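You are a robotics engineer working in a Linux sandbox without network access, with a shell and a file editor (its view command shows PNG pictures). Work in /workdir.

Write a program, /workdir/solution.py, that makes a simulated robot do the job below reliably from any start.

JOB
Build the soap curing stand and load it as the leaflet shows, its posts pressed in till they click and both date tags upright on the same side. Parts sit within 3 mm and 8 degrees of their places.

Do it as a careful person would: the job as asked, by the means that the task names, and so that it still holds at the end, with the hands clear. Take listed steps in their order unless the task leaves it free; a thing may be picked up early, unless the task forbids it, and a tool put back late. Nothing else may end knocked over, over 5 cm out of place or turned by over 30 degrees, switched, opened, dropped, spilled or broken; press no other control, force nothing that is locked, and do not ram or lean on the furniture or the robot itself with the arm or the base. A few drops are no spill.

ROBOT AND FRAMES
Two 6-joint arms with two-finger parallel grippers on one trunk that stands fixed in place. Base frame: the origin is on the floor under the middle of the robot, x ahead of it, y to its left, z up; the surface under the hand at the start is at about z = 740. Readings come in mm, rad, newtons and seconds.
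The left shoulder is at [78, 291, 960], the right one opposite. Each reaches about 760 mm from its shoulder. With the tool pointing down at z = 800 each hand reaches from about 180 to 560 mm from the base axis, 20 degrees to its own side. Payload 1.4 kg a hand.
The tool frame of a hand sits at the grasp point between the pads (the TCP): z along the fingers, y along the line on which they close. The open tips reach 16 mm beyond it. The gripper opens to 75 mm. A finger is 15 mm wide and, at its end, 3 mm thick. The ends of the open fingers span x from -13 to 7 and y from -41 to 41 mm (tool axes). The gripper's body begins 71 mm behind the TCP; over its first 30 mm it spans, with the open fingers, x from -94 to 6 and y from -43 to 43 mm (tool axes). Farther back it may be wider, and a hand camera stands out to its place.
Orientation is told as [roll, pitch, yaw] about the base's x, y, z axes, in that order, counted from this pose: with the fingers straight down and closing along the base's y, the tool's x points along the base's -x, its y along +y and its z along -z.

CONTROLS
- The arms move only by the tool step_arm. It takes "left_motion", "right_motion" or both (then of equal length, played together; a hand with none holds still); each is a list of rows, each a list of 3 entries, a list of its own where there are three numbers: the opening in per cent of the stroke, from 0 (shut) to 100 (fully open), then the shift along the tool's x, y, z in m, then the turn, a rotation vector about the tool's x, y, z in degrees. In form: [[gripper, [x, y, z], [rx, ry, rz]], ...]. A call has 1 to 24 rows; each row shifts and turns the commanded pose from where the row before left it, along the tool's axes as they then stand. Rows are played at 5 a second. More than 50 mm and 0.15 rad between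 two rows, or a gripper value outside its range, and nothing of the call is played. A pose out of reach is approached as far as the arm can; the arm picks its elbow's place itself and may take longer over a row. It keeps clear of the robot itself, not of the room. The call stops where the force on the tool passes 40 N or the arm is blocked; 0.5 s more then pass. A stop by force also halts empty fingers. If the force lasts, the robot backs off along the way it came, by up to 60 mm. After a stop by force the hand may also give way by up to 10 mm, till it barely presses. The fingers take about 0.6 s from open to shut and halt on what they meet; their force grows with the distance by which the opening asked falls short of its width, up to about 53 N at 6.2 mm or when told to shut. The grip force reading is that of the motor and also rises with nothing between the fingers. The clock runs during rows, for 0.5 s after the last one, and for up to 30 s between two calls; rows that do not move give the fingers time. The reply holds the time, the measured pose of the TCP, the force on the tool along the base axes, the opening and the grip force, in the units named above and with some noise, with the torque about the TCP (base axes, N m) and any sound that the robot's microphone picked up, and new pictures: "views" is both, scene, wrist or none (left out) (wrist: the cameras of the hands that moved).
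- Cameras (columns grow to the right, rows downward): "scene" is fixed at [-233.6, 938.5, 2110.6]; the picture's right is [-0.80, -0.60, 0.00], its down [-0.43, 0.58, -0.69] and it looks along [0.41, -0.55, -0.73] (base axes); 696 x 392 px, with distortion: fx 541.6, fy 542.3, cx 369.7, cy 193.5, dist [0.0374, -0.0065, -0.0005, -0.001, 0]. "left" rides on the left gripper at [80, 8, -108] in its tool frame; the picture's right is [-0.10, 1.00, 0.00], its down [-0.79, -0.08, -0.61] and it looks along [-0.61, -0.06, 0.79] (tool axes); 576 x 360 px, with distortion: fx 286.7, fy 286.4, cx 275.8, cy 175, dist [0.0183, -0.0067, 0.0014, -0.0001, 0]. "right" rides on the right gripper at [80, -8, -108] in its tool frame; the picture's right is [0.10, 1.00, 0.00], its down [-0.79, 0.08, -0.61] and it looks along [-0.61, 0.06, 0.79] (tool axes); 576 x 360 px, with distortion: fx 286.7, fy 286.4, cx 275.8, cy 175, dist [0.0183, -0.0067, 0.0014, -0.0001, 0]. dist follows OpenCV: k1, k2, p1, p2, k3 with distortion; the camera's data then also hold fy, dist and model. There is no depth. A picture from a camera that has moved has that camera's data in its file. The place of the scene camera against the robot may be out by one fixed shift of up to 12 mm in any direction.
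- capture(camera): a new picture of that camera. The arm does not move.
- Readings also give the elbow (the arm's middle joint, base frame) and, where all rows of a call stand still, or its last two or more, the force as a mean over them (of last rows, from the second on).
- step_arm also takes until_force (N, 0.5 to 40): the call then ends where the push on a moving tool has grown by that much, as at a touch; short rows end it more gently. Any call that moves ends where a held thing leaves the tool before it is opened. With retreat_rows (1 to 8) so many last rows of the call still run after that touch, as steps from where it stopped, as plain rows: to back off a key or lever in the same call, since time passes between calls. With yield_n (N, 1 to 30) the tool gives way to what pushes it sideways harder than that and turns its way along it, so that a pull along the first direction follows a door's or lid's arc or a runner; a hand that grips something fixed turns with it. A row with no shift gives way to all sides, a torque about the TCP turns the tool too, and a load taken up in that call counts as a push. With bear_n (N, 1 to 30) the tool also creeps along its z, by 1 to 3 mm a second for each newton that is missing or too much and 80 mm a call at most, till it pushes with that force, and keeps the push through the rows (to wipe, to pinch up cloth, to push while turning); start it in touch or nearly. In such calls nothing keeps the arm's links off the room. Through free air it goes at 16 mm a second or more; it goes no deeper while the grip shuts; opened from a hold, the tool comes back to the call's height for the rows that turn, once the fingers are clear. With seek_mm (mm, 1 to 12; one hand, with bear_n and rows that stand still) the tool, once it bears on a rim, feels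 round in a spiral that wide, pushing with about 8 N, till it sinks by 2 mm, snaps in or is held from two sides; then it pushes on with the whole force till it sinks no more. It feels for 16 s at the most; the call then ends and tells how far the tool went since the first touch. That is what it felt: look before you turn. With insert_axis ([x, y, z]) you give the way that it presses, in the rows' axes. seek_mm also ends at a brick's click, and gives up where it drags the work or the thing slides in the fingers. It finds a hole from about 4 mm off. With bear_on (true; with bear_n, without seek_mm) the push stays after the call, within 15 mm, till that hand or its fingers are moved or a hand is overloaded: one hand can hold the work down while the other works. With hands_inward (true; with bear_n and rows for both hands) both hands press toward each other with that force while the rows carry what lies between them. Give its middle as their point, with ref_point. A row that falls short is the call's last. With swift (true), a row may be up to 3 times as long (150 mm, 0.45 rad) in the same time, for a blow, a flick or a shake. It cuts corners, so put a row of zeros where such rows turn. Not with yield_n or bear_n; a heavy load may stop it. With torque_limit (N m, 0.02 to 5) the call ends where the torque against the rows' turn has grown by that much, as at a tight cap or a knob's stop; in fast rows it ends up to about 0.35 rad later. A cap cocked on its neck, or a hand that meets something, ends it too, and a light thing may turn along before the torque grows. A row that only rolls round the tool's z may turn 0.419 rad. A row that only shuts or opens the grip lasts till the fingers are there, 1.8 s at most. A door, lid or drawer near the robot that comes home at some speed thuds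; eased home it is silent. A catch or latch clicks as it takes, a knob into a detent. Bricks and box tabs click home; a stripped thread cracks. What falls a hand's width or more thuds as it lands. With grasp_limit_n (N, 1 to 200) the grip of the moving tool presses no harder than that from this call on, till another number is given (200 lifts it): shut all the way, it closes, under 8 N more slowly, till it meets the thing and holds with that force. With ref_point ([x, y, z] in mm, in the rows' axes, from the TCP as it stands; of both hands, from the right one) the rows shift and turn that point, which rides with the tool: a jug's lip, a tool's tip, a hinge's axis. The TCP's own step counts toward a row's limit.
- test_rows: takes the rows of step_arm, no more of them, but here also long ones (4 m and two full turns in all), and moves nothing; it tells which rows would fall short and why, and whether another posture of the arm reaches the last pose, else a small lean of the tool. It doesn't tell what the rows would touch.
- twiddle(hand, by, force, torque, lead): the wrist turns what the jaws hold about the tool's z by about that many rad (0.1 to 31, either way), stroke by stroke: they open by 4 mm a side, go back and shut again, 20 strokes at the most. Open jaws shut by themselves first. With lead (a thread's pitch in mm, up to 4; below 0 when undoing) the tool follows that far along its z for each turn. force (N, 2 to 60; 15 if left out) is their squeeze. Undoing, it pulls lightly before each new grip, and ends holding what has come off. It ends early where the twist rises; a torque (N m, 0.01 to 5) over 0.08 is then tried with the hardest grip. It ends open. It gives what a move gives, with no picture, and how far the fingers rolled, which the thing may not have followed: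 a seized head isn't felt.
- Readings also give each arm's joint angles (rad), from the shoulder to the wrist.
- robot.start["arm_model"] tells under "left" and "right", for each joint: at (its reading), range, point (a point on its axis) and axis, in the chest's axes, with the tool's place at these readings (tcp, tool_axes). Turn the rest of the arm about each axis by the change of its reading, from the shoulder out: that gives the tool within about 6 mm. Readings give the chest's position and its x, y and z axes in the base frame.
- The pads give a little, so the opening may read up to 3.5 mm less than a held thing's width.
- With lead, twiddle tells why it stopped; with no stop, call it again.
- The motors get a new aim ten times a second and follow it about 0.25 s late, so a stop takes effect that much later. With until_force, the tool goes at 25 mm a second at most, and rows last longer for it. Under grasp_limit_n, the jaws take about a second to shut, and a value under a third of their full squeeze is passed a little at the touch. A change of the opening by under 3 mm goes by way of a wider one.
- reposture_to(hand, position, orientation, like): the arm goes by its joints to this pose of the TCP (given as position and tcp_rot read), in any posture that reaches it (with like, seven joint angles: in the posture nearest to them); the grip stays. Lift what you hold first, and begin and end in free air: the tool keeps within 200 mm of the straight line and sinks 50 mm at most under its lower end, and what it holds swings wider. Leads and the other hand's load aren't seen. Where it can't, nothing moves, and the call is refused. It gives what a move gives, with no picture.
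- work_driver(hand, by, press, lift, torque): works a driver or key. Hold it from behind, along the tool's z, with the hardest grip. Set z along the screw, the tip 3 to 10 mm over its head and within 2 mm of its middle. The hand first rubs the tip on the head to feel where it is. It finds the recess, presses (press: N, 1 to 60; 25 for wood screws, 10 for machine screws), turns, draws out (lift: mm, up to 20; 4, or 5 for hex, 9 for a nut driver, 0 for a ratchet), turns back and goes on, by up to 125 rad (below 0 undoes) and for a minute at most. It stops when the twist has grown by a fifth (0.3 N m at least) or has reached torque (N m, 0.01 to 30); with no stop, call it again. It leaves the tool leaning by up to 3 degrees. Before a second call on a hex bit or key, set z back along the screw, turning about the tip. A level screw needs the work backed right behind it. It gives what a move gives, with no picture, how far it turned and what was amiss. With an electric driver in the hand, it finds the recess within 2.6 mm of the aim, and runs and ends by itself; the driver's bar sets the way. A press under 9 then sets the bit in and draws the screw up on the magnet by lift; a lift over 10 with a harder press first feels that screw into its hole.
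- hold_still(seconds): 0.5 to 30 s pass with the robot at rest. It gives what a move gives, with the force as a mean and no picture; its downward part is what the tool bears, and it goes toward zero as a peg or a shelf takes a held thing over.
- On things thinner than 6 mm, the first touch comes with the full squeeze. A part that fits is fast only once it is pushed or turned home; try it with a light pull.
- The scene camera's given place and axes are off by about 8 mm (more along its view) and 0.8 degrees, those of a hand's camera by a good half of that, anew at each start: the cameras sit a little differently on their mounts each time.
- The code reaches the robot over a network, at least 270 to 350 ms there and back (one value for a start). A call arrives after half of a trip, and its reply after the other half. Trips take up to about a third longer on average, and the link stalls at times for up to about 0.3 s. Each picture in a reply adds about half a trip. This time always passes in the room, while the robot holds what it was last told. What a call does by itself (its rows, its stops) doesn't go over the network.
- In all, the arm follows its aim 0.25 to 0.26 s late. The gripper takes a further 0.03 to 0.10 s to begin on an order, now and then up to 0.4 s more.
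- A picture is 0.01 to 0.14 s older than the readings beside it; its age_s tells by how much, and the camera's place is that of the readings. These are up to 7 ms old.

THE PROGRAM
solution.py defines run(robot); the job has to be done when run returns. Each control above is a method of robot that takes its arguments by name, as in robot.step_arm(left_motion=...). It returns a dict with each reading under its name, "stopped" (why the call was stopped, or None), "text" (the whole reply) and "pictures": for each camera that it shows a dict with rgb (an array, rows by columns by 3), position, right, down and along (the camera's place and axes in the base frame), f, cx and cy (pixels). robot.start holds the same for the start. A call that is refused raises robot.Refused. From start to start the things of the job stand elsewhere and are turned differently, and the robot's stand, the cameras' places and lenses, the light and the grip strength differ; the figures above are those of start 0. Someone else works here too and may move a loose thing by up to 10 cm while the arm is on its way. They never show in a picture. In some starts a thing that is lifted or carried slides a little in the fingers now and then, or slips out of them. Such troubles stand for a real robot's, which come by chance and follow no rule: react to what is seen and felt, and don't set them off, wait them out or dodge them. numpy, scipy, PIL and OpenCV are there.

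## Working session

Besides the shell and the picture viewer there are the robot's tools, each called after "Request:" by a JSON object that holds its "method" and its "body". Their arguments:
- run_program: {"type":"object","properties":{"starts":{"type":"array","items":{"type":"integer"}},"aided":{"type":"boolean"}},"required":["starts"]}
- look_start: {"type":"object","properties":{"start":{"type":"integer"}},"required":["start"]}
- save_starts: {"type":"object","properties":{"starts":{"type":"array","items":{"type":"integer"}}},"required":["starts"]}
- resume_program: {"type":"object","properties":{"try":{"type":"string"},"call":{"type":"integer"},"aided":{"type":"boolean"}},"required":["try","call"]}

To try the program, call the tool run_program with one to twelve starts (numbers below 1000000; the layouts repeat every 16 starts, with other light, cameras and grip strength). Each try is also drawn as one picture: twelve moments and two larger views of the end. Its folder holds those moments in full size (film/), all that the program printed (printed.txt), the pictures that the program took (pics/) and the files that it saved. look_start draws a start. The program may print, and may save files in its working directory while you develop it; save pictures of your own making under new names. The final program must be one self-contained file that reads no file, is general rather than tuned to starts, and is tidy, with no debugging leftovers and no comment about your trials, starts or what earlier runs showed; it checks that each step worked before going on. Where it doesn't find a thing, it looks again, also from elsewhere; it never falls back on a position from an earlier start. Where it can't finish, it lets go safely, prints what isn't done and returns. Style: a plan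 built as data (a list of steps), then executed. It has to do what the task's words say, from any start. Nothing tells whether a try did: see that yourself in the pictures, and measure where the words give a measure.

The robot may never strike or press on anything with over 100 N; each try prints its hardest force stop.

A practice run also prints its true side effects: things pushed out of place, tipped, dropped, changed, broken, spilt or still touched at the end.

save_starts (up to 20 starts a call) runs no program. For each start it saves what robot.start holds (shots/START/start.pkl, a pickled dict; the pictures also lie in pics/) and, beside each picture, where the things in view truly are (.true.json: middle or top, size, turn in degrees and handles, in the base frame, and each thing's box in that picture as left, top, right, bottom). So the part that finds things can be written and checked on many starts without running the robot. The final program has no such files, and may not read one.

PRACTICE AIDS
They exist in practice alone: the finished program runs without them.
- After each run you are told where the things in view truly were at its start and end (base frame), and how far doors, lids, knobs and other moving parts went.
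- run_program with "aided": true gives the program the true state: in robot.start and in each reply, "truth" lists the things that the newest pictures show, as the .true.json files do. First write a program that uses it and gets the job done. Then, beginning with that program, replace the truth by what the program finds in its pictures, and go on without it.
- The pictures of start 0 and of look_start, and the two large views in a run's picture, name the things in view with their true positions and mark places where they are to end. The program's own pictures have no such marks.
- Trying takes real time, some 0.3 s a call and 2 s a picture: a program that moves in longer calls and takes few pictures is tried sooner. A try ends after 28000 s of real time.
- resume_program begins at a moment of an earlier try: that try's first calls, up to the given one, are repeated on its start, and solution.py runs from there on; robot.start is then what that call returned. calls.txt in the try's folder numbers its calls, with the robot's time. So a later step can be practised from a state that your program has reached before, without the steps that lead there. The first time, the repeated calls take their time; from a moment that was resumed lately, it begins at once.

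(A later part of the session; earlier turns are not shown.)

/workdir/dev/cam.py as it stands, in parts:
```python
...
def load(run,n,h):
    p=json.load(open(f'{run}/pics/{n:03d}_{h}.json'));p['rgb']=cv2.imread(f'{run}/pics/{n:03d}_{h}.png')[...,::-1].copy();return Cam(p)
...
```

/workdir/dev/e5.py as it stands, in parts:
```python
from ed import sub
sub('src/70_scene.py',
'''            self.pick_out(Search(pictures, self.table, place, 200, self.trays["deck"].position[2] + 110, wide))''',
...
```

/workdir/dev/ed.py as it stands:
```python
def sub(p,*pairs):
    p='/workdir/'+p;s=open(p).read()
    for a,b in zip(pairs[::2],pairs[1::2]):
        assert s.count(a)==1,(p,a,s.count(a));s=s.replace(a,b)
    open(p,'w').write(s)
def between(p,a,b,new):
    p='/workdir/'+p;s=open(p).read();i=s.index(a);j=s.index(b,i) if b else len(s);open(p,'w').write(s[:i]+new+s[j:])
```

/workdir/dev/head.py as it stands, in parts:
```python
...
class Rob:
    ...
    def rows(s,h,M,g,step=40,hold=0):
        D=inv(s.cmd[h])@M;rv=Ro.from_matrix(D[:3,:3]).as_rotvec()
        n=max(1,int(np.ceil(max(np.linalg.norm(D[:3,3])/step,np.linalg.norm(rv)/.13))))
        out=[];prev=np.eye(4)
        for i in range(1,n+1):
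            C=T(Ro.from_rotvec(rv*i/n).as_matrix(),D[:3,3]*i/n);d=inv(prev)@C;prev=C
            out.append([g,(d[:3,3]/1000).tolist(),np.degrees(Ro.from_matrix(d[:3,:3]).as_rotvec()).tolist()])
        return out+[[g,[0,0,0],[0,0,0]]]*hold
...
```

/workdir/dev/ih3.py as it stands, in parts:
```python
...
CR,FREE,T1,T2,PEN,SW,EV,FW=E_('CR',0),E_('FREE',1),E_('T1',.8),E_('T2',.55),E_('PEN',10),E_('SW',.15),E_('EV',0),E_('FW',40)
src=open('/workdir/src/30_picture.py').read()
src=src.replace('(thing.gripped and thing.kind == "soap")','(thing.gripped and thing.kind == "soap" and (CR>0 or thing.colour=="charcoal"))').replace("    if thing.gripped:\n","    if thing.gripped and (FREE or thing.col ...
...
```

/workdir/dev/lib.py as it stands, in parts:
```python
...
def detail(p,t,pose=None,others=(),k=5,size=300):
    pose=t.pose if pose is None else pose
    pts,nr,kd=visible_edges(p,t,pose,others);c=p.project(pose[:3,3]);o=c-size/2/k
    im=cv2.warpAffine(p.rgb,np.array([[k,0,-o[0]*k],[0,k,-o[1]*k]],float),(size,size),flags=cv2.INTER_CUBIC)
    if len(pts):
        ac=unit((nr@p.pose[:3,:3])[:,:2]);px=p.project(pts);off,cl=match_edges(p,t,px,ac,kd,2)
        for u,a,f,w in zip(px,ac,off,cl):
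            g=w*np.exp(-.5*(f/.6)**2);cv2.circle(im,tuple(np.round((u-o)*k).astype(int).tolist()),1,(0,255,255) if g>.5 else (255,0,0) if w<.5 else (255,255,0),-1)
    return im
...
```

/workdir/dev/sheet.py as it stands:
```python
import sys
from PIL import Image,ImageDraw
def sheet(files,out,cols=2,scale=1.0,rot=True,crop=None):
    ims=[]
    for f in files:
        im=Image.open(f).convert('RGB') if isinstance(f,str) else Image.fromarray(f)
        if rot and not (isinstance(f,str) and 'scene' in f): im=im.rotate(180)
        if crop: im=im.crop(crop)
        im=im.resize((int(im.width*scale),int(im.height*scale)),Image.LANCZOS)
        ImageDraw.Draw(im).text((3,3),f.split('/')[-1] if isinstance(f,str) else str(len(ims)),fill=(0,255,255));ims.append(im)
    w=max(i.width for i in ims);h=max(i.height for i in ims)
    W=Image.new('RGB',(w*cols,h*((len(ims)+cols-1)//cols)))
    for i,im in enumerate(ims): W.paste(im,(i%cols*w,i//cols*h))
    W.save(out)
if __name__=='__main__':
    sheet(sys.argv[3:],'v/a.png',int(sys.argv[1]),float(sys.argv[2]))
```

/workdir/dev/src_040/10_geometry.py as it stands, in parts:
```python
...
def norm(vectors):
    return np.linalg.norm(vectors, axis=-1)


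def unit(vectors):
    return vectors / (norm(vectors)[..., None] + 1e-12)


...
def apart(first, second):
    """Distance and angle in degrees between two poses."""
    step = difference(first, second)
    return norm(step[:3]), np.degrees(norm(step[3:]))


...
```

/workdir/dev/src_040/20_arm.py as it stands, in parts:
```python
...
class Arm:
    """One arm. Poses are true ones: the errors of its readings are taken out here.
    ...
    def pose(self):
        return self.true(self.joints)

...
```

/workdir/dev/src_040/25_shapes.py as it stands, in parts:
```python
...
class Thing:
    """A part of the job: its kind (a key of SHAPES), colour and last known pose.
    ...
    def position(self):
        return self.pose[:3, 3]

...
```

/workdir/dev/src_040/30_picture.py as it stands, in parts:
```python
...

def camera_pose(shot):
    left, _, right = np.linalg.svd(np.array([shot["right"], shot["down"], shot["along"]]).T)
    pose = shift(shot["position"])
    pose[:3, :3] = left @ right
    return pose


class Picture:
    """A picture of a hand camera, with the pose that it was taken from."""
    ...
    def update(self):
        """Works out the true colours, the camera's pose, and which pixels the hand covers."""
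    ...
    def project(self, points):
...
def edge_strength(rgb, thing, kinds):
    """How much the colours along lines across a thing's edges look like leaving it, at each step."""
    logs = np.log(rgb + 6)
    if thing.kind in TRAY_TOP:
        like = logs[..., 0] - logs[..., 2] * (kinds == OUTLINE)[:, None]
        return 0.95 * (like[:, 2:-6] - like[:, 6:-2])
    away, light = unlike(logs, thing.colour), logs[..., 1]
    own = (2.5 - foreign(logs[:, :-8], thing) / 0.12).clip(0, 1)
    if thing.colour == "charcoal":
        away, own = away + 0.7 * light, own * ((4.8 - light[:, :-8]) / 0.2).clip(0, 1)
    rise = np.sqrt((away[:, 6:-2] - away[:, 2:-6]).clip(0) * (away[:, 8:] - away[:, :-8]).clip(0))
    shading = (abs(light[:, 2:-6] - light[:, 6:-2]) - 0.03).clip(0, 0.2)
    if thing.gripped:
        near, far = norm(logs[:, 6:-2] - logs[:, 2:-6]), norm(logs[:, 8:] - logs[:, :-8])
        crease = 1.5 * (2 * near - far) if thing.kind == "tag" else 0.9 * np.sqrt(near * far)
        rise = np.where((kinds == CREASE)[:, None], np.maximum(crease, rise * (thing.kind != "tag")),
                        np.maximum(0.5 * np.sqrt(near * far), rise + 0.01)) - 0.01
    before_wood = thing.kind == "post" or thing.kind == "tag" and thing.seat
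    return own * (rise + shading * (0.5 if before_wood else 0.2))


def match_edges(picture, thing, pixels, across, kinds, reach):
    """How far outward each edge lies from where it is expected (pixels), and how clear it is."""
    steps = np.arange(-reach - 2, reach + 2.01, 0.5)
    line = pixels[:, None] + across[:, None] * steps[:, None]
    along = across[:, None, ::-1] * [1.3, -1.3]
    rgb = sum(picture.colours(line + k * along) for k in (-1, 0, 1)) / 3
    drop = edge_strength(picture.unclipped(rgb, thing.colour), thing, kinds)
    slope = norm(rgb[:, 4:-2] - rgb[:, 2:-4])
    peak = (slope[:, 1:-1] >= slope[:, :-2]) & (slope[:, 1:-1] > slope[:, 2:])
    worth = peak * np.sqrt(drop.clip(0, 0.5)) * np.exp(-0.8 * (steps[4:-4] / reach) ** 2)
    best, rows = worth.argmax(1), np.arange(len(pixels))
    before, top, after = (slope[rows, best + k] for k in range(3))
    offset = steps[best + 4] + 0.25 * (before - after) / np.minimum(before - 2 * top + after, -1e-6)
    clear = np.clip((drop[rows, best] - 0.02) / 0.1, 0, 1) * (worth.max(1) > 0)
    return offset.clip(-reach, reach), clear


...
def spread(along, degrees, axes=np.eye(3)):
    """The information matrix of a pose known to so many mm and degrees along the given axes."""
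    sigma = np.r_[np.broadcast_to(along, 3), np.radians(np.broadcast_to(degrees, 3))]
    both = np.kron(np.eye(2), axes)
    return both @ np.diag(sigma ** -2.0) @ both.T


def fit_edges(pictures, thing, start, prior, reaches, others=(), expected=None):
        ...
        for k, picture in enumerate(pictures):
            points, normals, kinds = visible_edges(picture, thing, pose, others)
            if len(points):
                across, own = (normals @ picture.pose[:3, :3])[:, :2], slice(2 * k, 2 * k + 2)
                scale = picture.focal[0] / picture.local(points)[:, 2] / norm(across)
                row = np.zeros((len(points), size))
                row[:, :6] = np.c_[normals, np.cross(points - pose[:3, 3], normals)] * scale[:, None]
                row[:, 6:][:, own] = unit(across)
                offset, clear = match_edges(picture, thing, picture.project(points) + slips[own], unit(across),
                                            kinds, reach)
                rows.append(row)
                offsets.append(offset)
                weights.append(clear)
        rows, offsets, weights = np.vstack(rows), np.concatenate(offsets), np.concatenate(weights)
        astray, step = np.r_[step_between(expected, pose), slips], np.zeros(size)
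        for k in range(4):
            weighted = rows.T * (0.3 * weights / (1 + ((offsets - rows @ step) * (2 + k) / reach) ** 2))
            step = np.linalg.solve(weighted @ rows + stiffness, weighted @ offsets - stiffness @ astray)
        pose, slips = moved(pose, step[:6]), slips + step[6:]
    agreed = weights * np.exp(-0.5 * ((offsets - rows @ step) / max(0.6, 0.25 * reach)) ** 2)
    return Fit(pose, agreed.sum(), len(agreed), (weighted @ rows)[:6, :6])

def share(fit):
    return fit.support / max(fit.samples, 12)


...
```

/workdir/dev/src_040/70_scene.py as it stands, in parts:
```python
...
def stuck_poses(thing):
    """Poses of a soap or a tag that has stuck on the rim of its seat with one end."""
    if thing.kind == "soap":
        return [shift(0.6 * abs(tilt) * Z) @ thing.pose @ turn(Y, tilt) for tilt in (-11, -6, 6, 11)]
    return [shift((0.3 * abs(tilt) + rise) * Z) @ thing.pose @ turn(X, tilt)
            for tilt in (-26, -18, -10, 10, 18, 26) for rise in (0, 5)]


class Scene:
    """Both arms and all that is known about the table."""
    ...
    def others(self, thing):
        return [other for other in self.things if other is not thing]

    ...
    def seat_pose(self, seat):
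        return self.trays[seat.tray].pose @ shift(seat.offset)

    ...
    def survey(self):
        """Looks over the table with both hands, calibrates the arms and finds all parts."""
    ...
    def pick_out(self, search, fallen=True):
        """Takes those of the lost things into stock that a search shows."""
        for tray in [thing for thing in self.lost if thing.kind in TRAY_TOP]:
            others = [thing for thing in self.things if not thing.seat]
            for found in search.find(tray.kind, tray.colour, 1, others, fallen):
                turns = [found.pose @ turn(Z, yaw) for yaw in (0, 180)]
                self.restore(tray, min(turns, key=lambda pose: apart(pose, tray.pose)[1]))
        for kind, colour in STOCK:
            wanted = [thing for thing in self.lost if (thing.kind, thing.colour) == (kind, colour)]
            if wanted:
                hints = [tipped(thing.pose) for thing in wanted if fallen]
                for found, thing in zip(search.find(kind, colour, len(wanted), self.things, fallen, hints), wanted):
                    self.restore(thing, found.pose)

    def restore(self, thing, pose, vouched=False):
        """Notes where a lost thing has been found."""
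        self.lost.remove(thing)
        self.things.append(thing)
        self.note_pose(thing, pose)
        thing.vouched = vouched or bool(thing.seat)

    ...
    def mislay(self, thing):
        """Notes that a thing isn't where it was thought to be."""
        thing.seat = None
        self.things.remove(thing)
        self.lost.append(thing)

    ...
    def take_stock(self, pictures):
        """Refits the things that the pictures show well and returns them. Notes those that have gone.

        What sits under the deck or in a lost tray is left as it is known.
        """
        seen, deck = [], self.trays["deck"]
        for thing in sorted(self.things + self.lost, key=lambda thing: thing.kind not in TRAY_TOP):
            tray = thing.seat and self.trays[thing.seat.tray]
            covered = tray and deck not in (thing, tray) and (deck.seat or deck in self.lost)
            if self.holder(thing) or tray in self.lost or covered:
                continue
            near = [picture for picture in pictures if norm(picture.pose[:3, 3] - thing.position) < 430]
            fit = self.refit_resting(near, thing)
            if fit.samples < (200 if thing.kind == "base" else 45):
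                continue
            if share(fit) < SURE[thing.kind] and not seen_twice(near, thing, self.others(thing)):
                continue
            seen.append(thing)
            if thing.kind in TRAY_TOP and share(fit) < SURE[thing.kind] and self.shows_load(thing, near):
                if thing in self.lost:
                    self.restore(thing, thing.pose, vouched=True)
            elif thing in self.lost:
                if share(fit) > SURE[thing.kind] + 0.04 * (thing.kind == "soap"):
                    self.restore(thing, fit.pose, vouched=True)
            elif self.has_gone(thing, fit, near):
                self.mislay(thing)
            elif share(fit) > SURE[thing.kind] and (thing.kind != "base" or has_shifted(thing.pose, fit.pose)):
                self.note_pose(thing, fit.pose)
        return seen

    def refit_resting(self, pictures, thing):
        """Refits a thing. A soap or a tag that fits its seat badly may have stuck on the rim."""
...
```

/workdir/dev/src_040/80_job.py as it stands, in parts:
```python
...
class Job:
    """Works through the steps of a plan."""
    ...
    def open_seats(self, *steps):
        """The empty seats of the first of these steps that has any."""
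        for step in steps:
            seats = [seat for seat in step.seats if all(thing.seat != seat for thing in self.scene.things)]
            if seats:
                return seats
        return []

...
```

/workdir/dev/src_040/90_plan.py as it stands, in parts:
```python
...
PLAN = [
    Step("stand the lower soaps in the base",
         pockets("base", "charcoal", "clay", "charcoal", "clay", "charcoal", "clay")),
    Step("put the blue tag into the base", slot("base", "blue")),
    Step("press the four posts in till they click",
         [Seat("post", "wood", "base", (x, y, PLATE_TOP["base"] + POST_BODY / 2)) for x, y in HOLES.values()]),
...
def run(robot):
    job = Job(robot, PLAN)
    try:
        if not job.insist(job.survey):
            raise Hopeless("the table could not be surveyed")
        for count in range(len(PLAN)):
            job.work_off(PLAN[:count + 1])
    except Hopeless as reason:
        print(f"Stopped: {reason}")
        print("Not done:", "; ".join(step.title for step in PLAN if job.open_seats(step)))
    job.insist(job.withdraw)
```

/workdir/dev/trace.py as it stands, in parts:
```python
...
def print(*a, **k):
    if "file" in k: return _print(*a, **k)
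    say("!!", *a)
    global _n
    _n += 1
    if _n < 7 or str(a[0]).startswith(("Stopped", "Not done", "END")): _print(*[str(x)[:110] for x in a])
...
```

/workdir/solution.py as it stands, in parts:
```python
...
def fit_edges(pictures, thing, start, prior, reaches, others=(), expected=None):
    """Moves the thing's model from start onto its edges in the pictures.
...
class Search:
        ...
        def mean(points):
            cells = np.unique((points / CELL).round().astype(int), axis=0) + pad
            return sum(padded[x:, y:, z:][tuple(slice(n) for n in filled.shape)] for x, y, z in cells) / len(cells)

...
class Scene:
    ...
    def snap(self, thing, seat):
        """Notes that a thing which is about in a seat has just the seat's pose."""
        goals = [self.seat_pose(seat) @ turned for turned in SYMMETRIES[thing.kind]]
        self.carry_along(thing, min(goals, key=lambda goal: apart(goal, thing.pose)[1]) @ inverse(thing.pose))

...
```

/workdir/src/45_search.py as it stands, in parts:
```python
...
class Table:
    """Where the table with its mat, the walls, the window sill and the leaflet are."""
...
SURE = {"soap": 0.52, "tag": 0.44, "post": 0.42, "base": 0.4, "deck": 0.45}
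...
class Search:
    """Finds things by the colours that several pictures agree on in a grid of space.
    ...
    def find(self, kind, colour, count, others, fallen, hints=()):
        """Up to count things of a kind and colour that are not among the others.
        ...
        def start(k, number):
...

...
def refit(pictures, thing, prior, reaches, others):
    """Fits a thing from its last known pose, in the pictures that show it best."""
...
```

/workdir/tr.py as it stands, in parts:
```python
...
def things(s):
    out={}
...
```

```bash
cd /workdir/dev && cat > t52.py <<'EOF'
from lib import *
import json
d='/workdir/runs/040_start226/pics/'
def shot(f):
    j=json.load(open(f));j['rgb']=cv2.imread(f[:-4]+'png')[...,::-1].copy();return j
files=[f for f in sorted(glob.glob(d+'*.json')) if 'true' not in f and not os.path.basename(f).startswith('000')]
class Rb: start=pickle.load(open('/workdir/shots/226/start.pkl','rb'));Refused=KeyError
J=Job(Rb,PLAN);sc=J.scene;A={a.name:a for a in sc.arms}
def pic(f):
    a=A[f.split('_')[-1][:-5]];a.width=0.5;return Picture(shot(f),a)
if os.path.exists('/tmp/s226.pkl'):
    st=pickle.load(open('/tmp/s226.pkl','rb'))
    for a,(e,w) in zip(sc.arms,st[0]): a.error,a.white_balance=e,w
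    sc.table=Table.__new__(Table);sc.table.__dict__.update(st[1]);basepose=st[2]
else:
    it=iter(files);Scene.go=lambda s,a,p:0;Arm.look=lambda a:pic(next(it));Scene.pick_out=lambda *a,**k:0
    sc.survey();basepose=sc.trays['base'].pose
    pickle.dump(([(a.error,a.white_balance) for a in sc.arms],sc.table.__dict__,basepose),open('/tmp/s226.pkl','wb'))
print(basepose[:3,3],[a.white_balance for a in sc.arms])
base=Thing('base','brown',basepose);sc.trays={'base':base};sc.things=[base];sc.lost=[]
for step in PLAN:
    for s in step.seats:
        t=Thing(s.kind,s.colour,sc.seat_pose(s));t.seat=s;sc.things.append(t);sc.pressed.add(s)
        if s.kind=='deck': sc.trays['deck']=t
for group in ((553,555),(577,579),(581,583,585),(587,589,591),(593,595,597),(599,601,603),(606,608,610),(612,614,616)):
    P=[pic(glob.glob(d+'%03d*.json'%n)[0]) for n in group];row=[]
    for t in sc.things:
        if t.seat and t.seat.tray=='deck' or t.kind=='deck':
            f=sc.refit_resting([p for p in P if norm(p.pose[:3,3]-t.position)<430],t);row.append('%s %.2f/%d%s'%(t.colour[:2],share(f),f.samples,'!'*(max(apart(f.pose,t.pose))>5.5)))
    print(group,' | '.join(row))
EOF
timeout 250 python t52.py
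```

```text
[ 535.38 -222.97  746.  ] [array([0.99, 1.  , 1.07]), array([1., 1., 1.])]
Traceback (most recent call last):
  File "/workdir/dev/t52.py", line 29, in <module>
    f=sc.refit_resting([p for p in P if norm(p.pose[:3,3]-t.position)<430],t);row.append('%s %.2f/%d%s'%(t.colour[:2],share(f),f.samples,'!'*(max(apart(f.pose,t.pose))>5.5)))
                                                                                                                                         ~~~^^~~~~~~~~~~~~~~~~~~~~~~~~~~~~~~
TypeError: can't multiply sequence by non-int of type 'numpy.bool'
```

```bash
cd /workdir/dev && sed -i "s/'!'\*(max(apart(f.pose,t.pose))>5.5)/'!'*int(max(apart(f.pose,t.pose))>5.5)/" t52.py && timeout 250 python t52.py
```

```text
[ 535.38 -222.97  746.  ] [array([0.99, 1.  , 1.07]), array([1., 1., 1.])]
(553, 555) wo 0.44/374 | ro 0.52/88 | ho 0.82/94 | ro 0.57/91 | ho 0.84/88 | ro 0.60/88 | ho 0.72/84 | or 0.16/83
(577, 579) wo 0.41/409 | ro 0.17/65 | ho 0.89/62 | ro 0.30/80 | ho 0.82/94 | ro 0.37/94 | ho 0.78/87 | or 0.54/80
(581, 583, 585) wo 0.40/510 | ro 0.31/114 | ho 0.80/139 | ro 0.60/141 | ho 0.76/154 | ro 0.43/124 | ho 0.62/94 | or 0.47/114
(587, 589, 591) wo 0.47/409 | ro 0.36/140 | ho 0.82/141 | ro 0.59/139 | ho 0.71/82 | ro 0.32/72 | ho 0.83/38 | or 0.53/73
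(593, 595, 597) wo 0.41/438 | ro 0.38/74 | ho 0.89/103 | ro 0.65/130 | ho 0.77/123 | ro 0.55/135 | ho 0.69/134 | or 0.39/113
(599, 601, 603) wo 0.39/321 | ro 0.57/117 | ho 0.82/123 | ro 0.67/131 | ho 0.68/139 | ro 0.42/120 | ho 0.61/102 | or 0.35/114
(606, 608, 610) wo 0.39/378 | ro 0.38/41 | ho 0.84/71 | ro 0.60/102 | ho 0.60/136 | ro 0.35/118 | ho 0.73/78 | or 0.28/88
(612, 614, 616) wo 0.46/550 | ro 0.49/104 | ho 0.83/119 | ro 0.60/129 | ho 0.75/117 | ro 0.69/128 | ho 0.57/117 | or 0.59/120
```

```bash
cd /workdir/dev && python - <<'EOF'
from ed import sub
sub('src/30_picture.py',
'''    if thing.gripped:
        near, far = norm(logs[:, 6:-2] - logs[:, 2:-6]), norm(logs[:, 8:] - logs[:, :-8])
        crease''',
'''    near, far = norm(logs[:, 6:-2] - logs[:, 2:-6]), norm(logs[:, 8:] - logs[:, :-8])
    if may_burn_out(thing):
        rise = np.maximum(rise, whiteness(rgb[:, :-8]) * np.sqrt(near * far))
    if thing.gripped:
        crease''',
'''def camera_pose(shot):''',
'''def may_burn_out(thing):
    """Whether a thing may be as white as the leaflet behind it: in a seat, a rose soap gets the full light."""
    return bool(thing.seat) and thing.colour == "rose"


def whiteness(rgb):
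    return ((rgb.min(-1) - 215) / 20).clip(0, 1)


def camera_pose(shot):''',
'''    """How far outward each edge lies from where it is expected (pixels), and how clear it is."""''',
'''    """How far outward each edge lies from where it is expected (pixels), how clear it is, and whether glare hides it."""''',
'''    return offset.clip(-reach, reach), clear
''',
'''    burnt = (whiteness(rgb[:, abs(steps) < 2]).min(1) > 0.5) & (clear < 0.5) & may_burn_out(thing)
    return offset.clip(-reach, reach), clear, burnt
''',
'''                offset, clear = match_edges(picture, thing, picture.project(points) + slips[own], unit(across),
                                            kinds, reach)
                rows.append(row)
                offsets.append(offset)
                weights.append(clear)
''',
'''                offset, clear, burnt = match_edges(picture, thing, picture.project(points) + slips[own], unit(across),
                                                   kinds, reach)
                rows.append(row[~burnt])
                offsets.append(offset[~burnt])
                weights.append(clear[~burnt])
''')
EOF
grep -n "match_edges" ../src/*.py; timeout 250 python t52.py
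```

```text
../src/30_picture.py:203:def match_edges(picture, thing, pixels, across, kinds, reach):
../src/30_picture.py:259:                offset, clear, burnt = match_edges(picture, thing, picture.project(points) + slips[own], unit(across),
[ 535.38 -222.97  746.  ] [array([0.99, 1.  , 1.07]), array([1., 1., 1.])]
(553, 555) wo 0.44/374 | ro 0.83/69 | ho 0.82/94 | ro 0.80/76 | ho 0.84/88 | ro 0.86/72 | ho 0.72/84 | or 0.16/83
(577, 579) wo 0.41/409 | ro 0.80/39 | ho 0.89/62 | ro 0.58/69 | ho 0.82/94 | ro 0.71/76 | ho 0.78/87 | or 0.54/80
(581, 583, 585) wo 0.40/510 | ro 0.81/97 | ho 0.80/139 | ro 0.83/134 | ho 0.76/154 | ro 0.77/105 | ho 0.62/94 | or 0.47/114
(587, 589, 591) wo 0.47/409 | ro 0.79/135 | ho 0.82/141 | ro 0.85/136 | ho 0.71/82 | ro 0.54/50 | ho 0.83/38 | or 0.53/73
(593, 595, 597) wo 0.41/438 | ro 0.72/61 | ho 0.89/103 | ro 0.75/129 | ho 0.77/123 | ro 0.82/113 | ho 0.69/134 | or 0.39/113
(599, 601, 603) wo 0.39/321 | ro 0.69/113 | ho 0.82/123 | ro 0.77/128 | ho 0.68/139 | ro 0.64/106 | ho 0.61/102 | or 0.35/114
(606, 608, 610) wo 0.39/378 | ro 0.82/26 | ho 0.84/71 | ro 0.77/101 | ho 0.60/136 | ro 0.65/78 | ho 0.73/78 | or 0.28/88
(612, 614, 616) wo 0.46/550 | ro 0.78/86 | ho 0.83/119 | ro 0.76/121 | ho 0.75/117 | ro 0.86/111 | ho 0.57/117 | or 0.59/120
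```

```bash
cd /workdir/dev && python - <<'EOF'
from ed import sub
sub('src/70_scene.py',
'''                for found, thing in zip(search.find(kind, colour, len(wanted), self.things, fallen, hints), wanted):
                    self.restore(thing, found.pose)
''',
'''                for found in search.find(kind, colour, len(wanted), self.things, fallen, hints):
                    wanted.sort(key=lambda thing: norm(thing.position - found.position))
                    self.restore(wanted.pop(0), found.pose)
''',
'''                if share(fit) > SURE[thing.kind] + 0.04 * (thing.kind == "soap"):
''',
'''                known = any(other.kind == thing.kind and norm(other.position - fit.pose[:3, 3]) < 12 for other in self.things)
                if share(fit) > SURE[thing.kind] + 0.04 * (thing.kind == "soap") and not known:
''')
sub('src/90_plan.py',
'''    except Hopeless as reason:
''','''    except Exception as reason:  # Whatever ends the work, the hands still let go and clear off.
''')
sub('src/30_picture.py',
'''(pixels), how clear it is, and whether glare hides it."""''','''(pixels), how clear it is, and if glare hides it."""''')
EOF
cat >> t52.py <<'EOF'
print('wrong-pose test: share and remaining error from a start tilted on the rim')
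for group in ((577,579),(581,583,585),(612,614,616)):
    P=[pic(glob.glob(d+'%03d*.json'%n)[0]) for n in group]
    for t in sc.things:
        if t.colour=='rose':
            row=[]
            for pose in stuck_poses(t):
                m=copy.copy(t);m.pose=pose;f=refit(P,m,spread(3,2),(5,4,3,2),sc.others(t));row.append('%.2f(%.0f,%.0f)'%(share(f),*apart(f.pose,t.pose)))
            print(group,row)
print('take_stock / lost test')
P=[pic(glob.glob(d+'%03d*.json'%n)[0]) for n in (577,579)];sc.take_stock(P);print([t.name for t in sc.lost],J.open_seats(*PLAN))
roses=[t for t in sc.things if t.colour=='rose']
for t in roses: sc.mislay(t)
for group in ((581,583,585),(587,589,591),(593,595,597),(599,601,603),(612,614,616)):
    P=[pic(glob.glob(d+'%03d*.json'%n)[0]) for n in group];sc.take_stock(P)
    if sc.lost: sc.pick_out(Search(P,sc.table,roses[1].position,200,sc.trays['deck'].position[2]+110,False))
    print(group,[t.name for t in sc.lost],[t.seat and t.seat.offset[1] for t in roses],len(J.open_seats(*PLAN)))
EOF
timeout 250 python t52.py | tail -18; sed -i 's/off,cl=match_edges/off,cl,_=match_edges/' lib.py
```

```text
(612, 614, 616) wo 0.46/550 | ro 0.78/86 | ho 0.83/119 | ro 0.76/121 | ho 0.75/117 | ro 0.86/111 | ho 0.57/117 | or 0.59/120
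wrong-pose test: share and remaining error from a start tilted on the rim
(577, 579) ['0.45(7,11)', '0.54(5,6)', '0.52(2,5)', '0.49(7,11)']
(577, 579) ['0.65(6,11)', '0.61(4,6)', '0.51(5,5)', '0.65(8,11)']
(577, 579) ['0.46(4,10)', '0.61(3,5)', '0.54(3,5)', '0.41(6,12)']
(581, 583, 585) ['0.44(6,10)', '0.63(2,4)', '0.61(3,5)', '0.50(6,12)']
(581, 583, 585) ['0.46(4,10)', '0.68(2,3)', '0.68(3,5)', '0.54(5,10)']
(581, 583, 585) ['0.51(4,11)', '0.57(3,5)', '0.62(3,5)', '0.32(4,14)']
(612, 614, 616) ['0.39(7,11)', '0.63(3,5)', '0.57(4,4)', '0.59(7,12)']
(612, 614, 616) ['0.44(3,10)', '0.55(2,4)', '0.66(3,4)', '0.47(6,12)']
(612, 614, 616) ['0.41(3,9)', '0.64(2,3)', '0.70(3,3)', '0.36(7,12)']
take_stock / lost test
[] []
(581, 583, 585) ['rose soap', 'rose soap'] [None, 36.05, None] 2
(587, 589, 591) ['rose soap', 'rose soap'] [None, 36.05, None] 2
(593, 595, 597) ['rose soap'] [None, 36.05, -78.6] 1
(599, 601, 603) [] [121.1, 36.05, -78.6] 0
(612, 614, 616) [] [121.1, 36.05, -78.6] 0
```

```bash
cd /workdir/dev && cat > t53.py <<'EOF'
import p1,sys
from p1 import *
G=fit_edges.__globals__;new=G['may_burn_out']
for run in sys.argv[1:]:
    R=Run(run);caps=[n for n in range(1,len(R.L)) if R.L[n][0]=='capture'][-2:]
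    T,H,tab=R.snap(caps[-1]);P=[R.pic(n) for n in caps];res=[]
    for f in (lambda t:False,new):
        G['may_burn_out']=f;right=[];wrong=[]
        for t in T:
            if t.colour=='rose':
                O=[o for o in T if o is not t]
                right.append(share(refit(P,t,spread(3,2),(5,4,3,2),O)))
                for pose in stuck_poses(t)[::3]:
                    m=copy.copy(t);m.pose=pose;wrong.append(share(refit(P,m,spread(3,2),(5,4,3,2),O)))
        res.append('right %.2f (min %.2f) wrong %.2f (max %.2f)'%(np.mean(right),min(right),np.mean(wrong),max(wrong)))
    print(run,' -> '.join(res))
EOF
(timeout 100 python t53.py 039_start214 037_start144 037_start145 037_start146 037_start149 037_start150 037_start153 > /tmp/a1 2>&1 & timeout 100 python t53.py 039_start220 039_start218 037_start151 037_start152 037_start154 037_start155 037_start157 > /tmp/a2 2>&1; wait); cat /tmp/a1 /tmp/a2 | cut -c1-200
cd .. && cat src/*.py > solution.py && python -c "import solution; print('ok')"; awk '{ if (length($0) > 126) print FILENAME": "FNR": "length($0) }' src/*.py; diff dev/solution_040.py solution.py
```

```text
039_start214 right 0.61 (min 0.38) wrong 0.44 (max 0.51) -> right 0.61 (min 0.38) wrong 0.44 (max 0.51)
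037_start144 right 0.80 (min 0.67) wrong 0.45 (max 0.55) -> right 0.82 (min 0.74) wrong 0.45 (max 0.54)
037_start145 right 0.87 (min 0.84) wrong 0.48 (max 0.59) -> right 0.87 (min 0.84) wrong 0.48 (max 0.59)
037_start146 right 0.88 (min 0.82) wrong 0.50 (max 0.63) -> right 0.88 (min 0.82) wrong 0.50 (max 0.63)
037_start149 right 0.86 (min 0.81) wrong 0.46 (max 0.62) -> right 0.86 (min 0.81) wrong 0.46 (max 0.62)
037_start150 right 0.87 (min 0.83) wrong 0.41 (max 0.51) -> right 0.88 (min 0.84) wrong 0.44 (max 0.51)
037_start153 right 0.79 (min 0.74) wrong 0.48 (max 0.53) -> right 0.79 (min 0.74) wrong 0.48 (max 0.53)
039_start220 right 0.85 (min 0.80) wrong 0.56 (max 0.69) -> right 0.85 (min 0.80) wrong 0.56 (max 0.69)
039_start218 right 0.85 (min 0.82) wrong 0.40 (max 0.55) -> right 0.85 (min 0.82) wrong 0.40 (max 0.55)
037_start151 right 0.84 (min 0.69) wrong 0.41 (max 0.52) -> right 0.88 (min 0.83) wrong 0.45 (max 0.52)
037_start152 right 0.88 (min 0.87) wrong 0.45 (max 0.58) -> right 0.88 (min 0.87) wrong 0.44 (max 0.58)
037_start154 right 0.84 (min 0.83) wrong 0.44 (max 0.61) -> right 0.84 (min 0.83) wrong 0.45 (max 0.61)
037_start155 right 0.76 (min 0.60) wrong 0.37 (max 0.51) -> right 0.81 (min 0.73) wrong 0.39 (max 0.48)
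037_start157 right 0.80 (min 0.79) wrong 0.46 (max 0.56) -> right 0.80 (min 0.79) wrong 0.46 (max 0.56)
ok
459a460,468
> def may_burn_out(thing):
>     """Whether a thing may be as white as the leaflet behind it: in a seat, a rose soap gets the full light."""
>     return bool(thing.seat) and thing.colour == "rose"
> 
> 
> def whiteness(rgb):
>     return ((rgb.min(-1) - 215) / 20).clip(0, 1)
> 
> 
614a624,626
>     near, far = norm(logs[:, 6:-2] - logs[:, 2:-6]), norm(logs[:, 8:] - logs[:, :-8])
>     if may_burn_out(thing):
>         rise = np.maximum(rise, whiteness(rgb[:, :-8]) * np.sqrt(near * far))
616d627
<         near, far = norm(logs[:, 6:-2] - logs[:, 2:-6]), norm(logs[:, 8:] - logs[:, :-8])
625c636
<     """How far outward each edge lies from where it is expected (pixels), and how clear it is."""
---
>     """How far outward each edge lies from where it is expected (pixels), how clear it is, and if glare hides it."""
638c649,650
<     return offset.clip(-reach, reach), clear
---
>     burnt = (whiteness(rgb[:, abs(steps) < 2]).min(1) > 0.5) & (clear < 0.5) & may_burn_out(thing)
>     return offset.clip(-reach, reach), clear, burnt
679,683c691,695
<                 offset, clear = match_edges(picture, thing, picture.project(points) + slips[own], unit(across),
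<                                             kinds, reach)
<                 rows.append(row)
<                 offsets.append(offset)
<                 weights.append(clear)
---
>                 offset, clear, burnt = match_edges(picture, thing, picture.project(points) + slips[own], unit(across),
>                                                    kinds, reach)
>                 rows.append(row[~burnt])
>                 offsets.append(offset[~burnt])
>                 weights.append(clear[~burnt])
1795,1796c1807,1809
<                 for found, thing in zip(search.find(kind, colour, len(wanted), self.things, fallen, hints), wanted):
<                     self.restore(thing, found.pose)
---
>                 for found in search.find(kind, colour, len(wanted), self.things, fallen, hints):
>                     wanted.sort(key=lambda thing: norm(thing.position - found.position))
>                     self.restore(wanted.pop(0), found.pose)
1885c1898,1899
<                 if share(fit) > SURE[thing.kind] + 0.04 * (thing.kind == "soap"):
---
>                 known = any(other.kind == thing.kind and norm(other.position - fit.pose[:3, 3]) < 12 for other in self.things)
>                 if share(fit) > SURE[thing.kind] + 0.04 * (thing.kind == "soap") and not known:
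2501c2515
<     except Hopeless as reason:
---
>     except Exception as reason:  # Whatever ends the work, the hands still let go and clear off.
```

```bash
cd /workdir && cp solution.py dev/solution_041.py && rm -rf dev/src_041 && cp -r src dev/src_041
```

```text
(no output)
```

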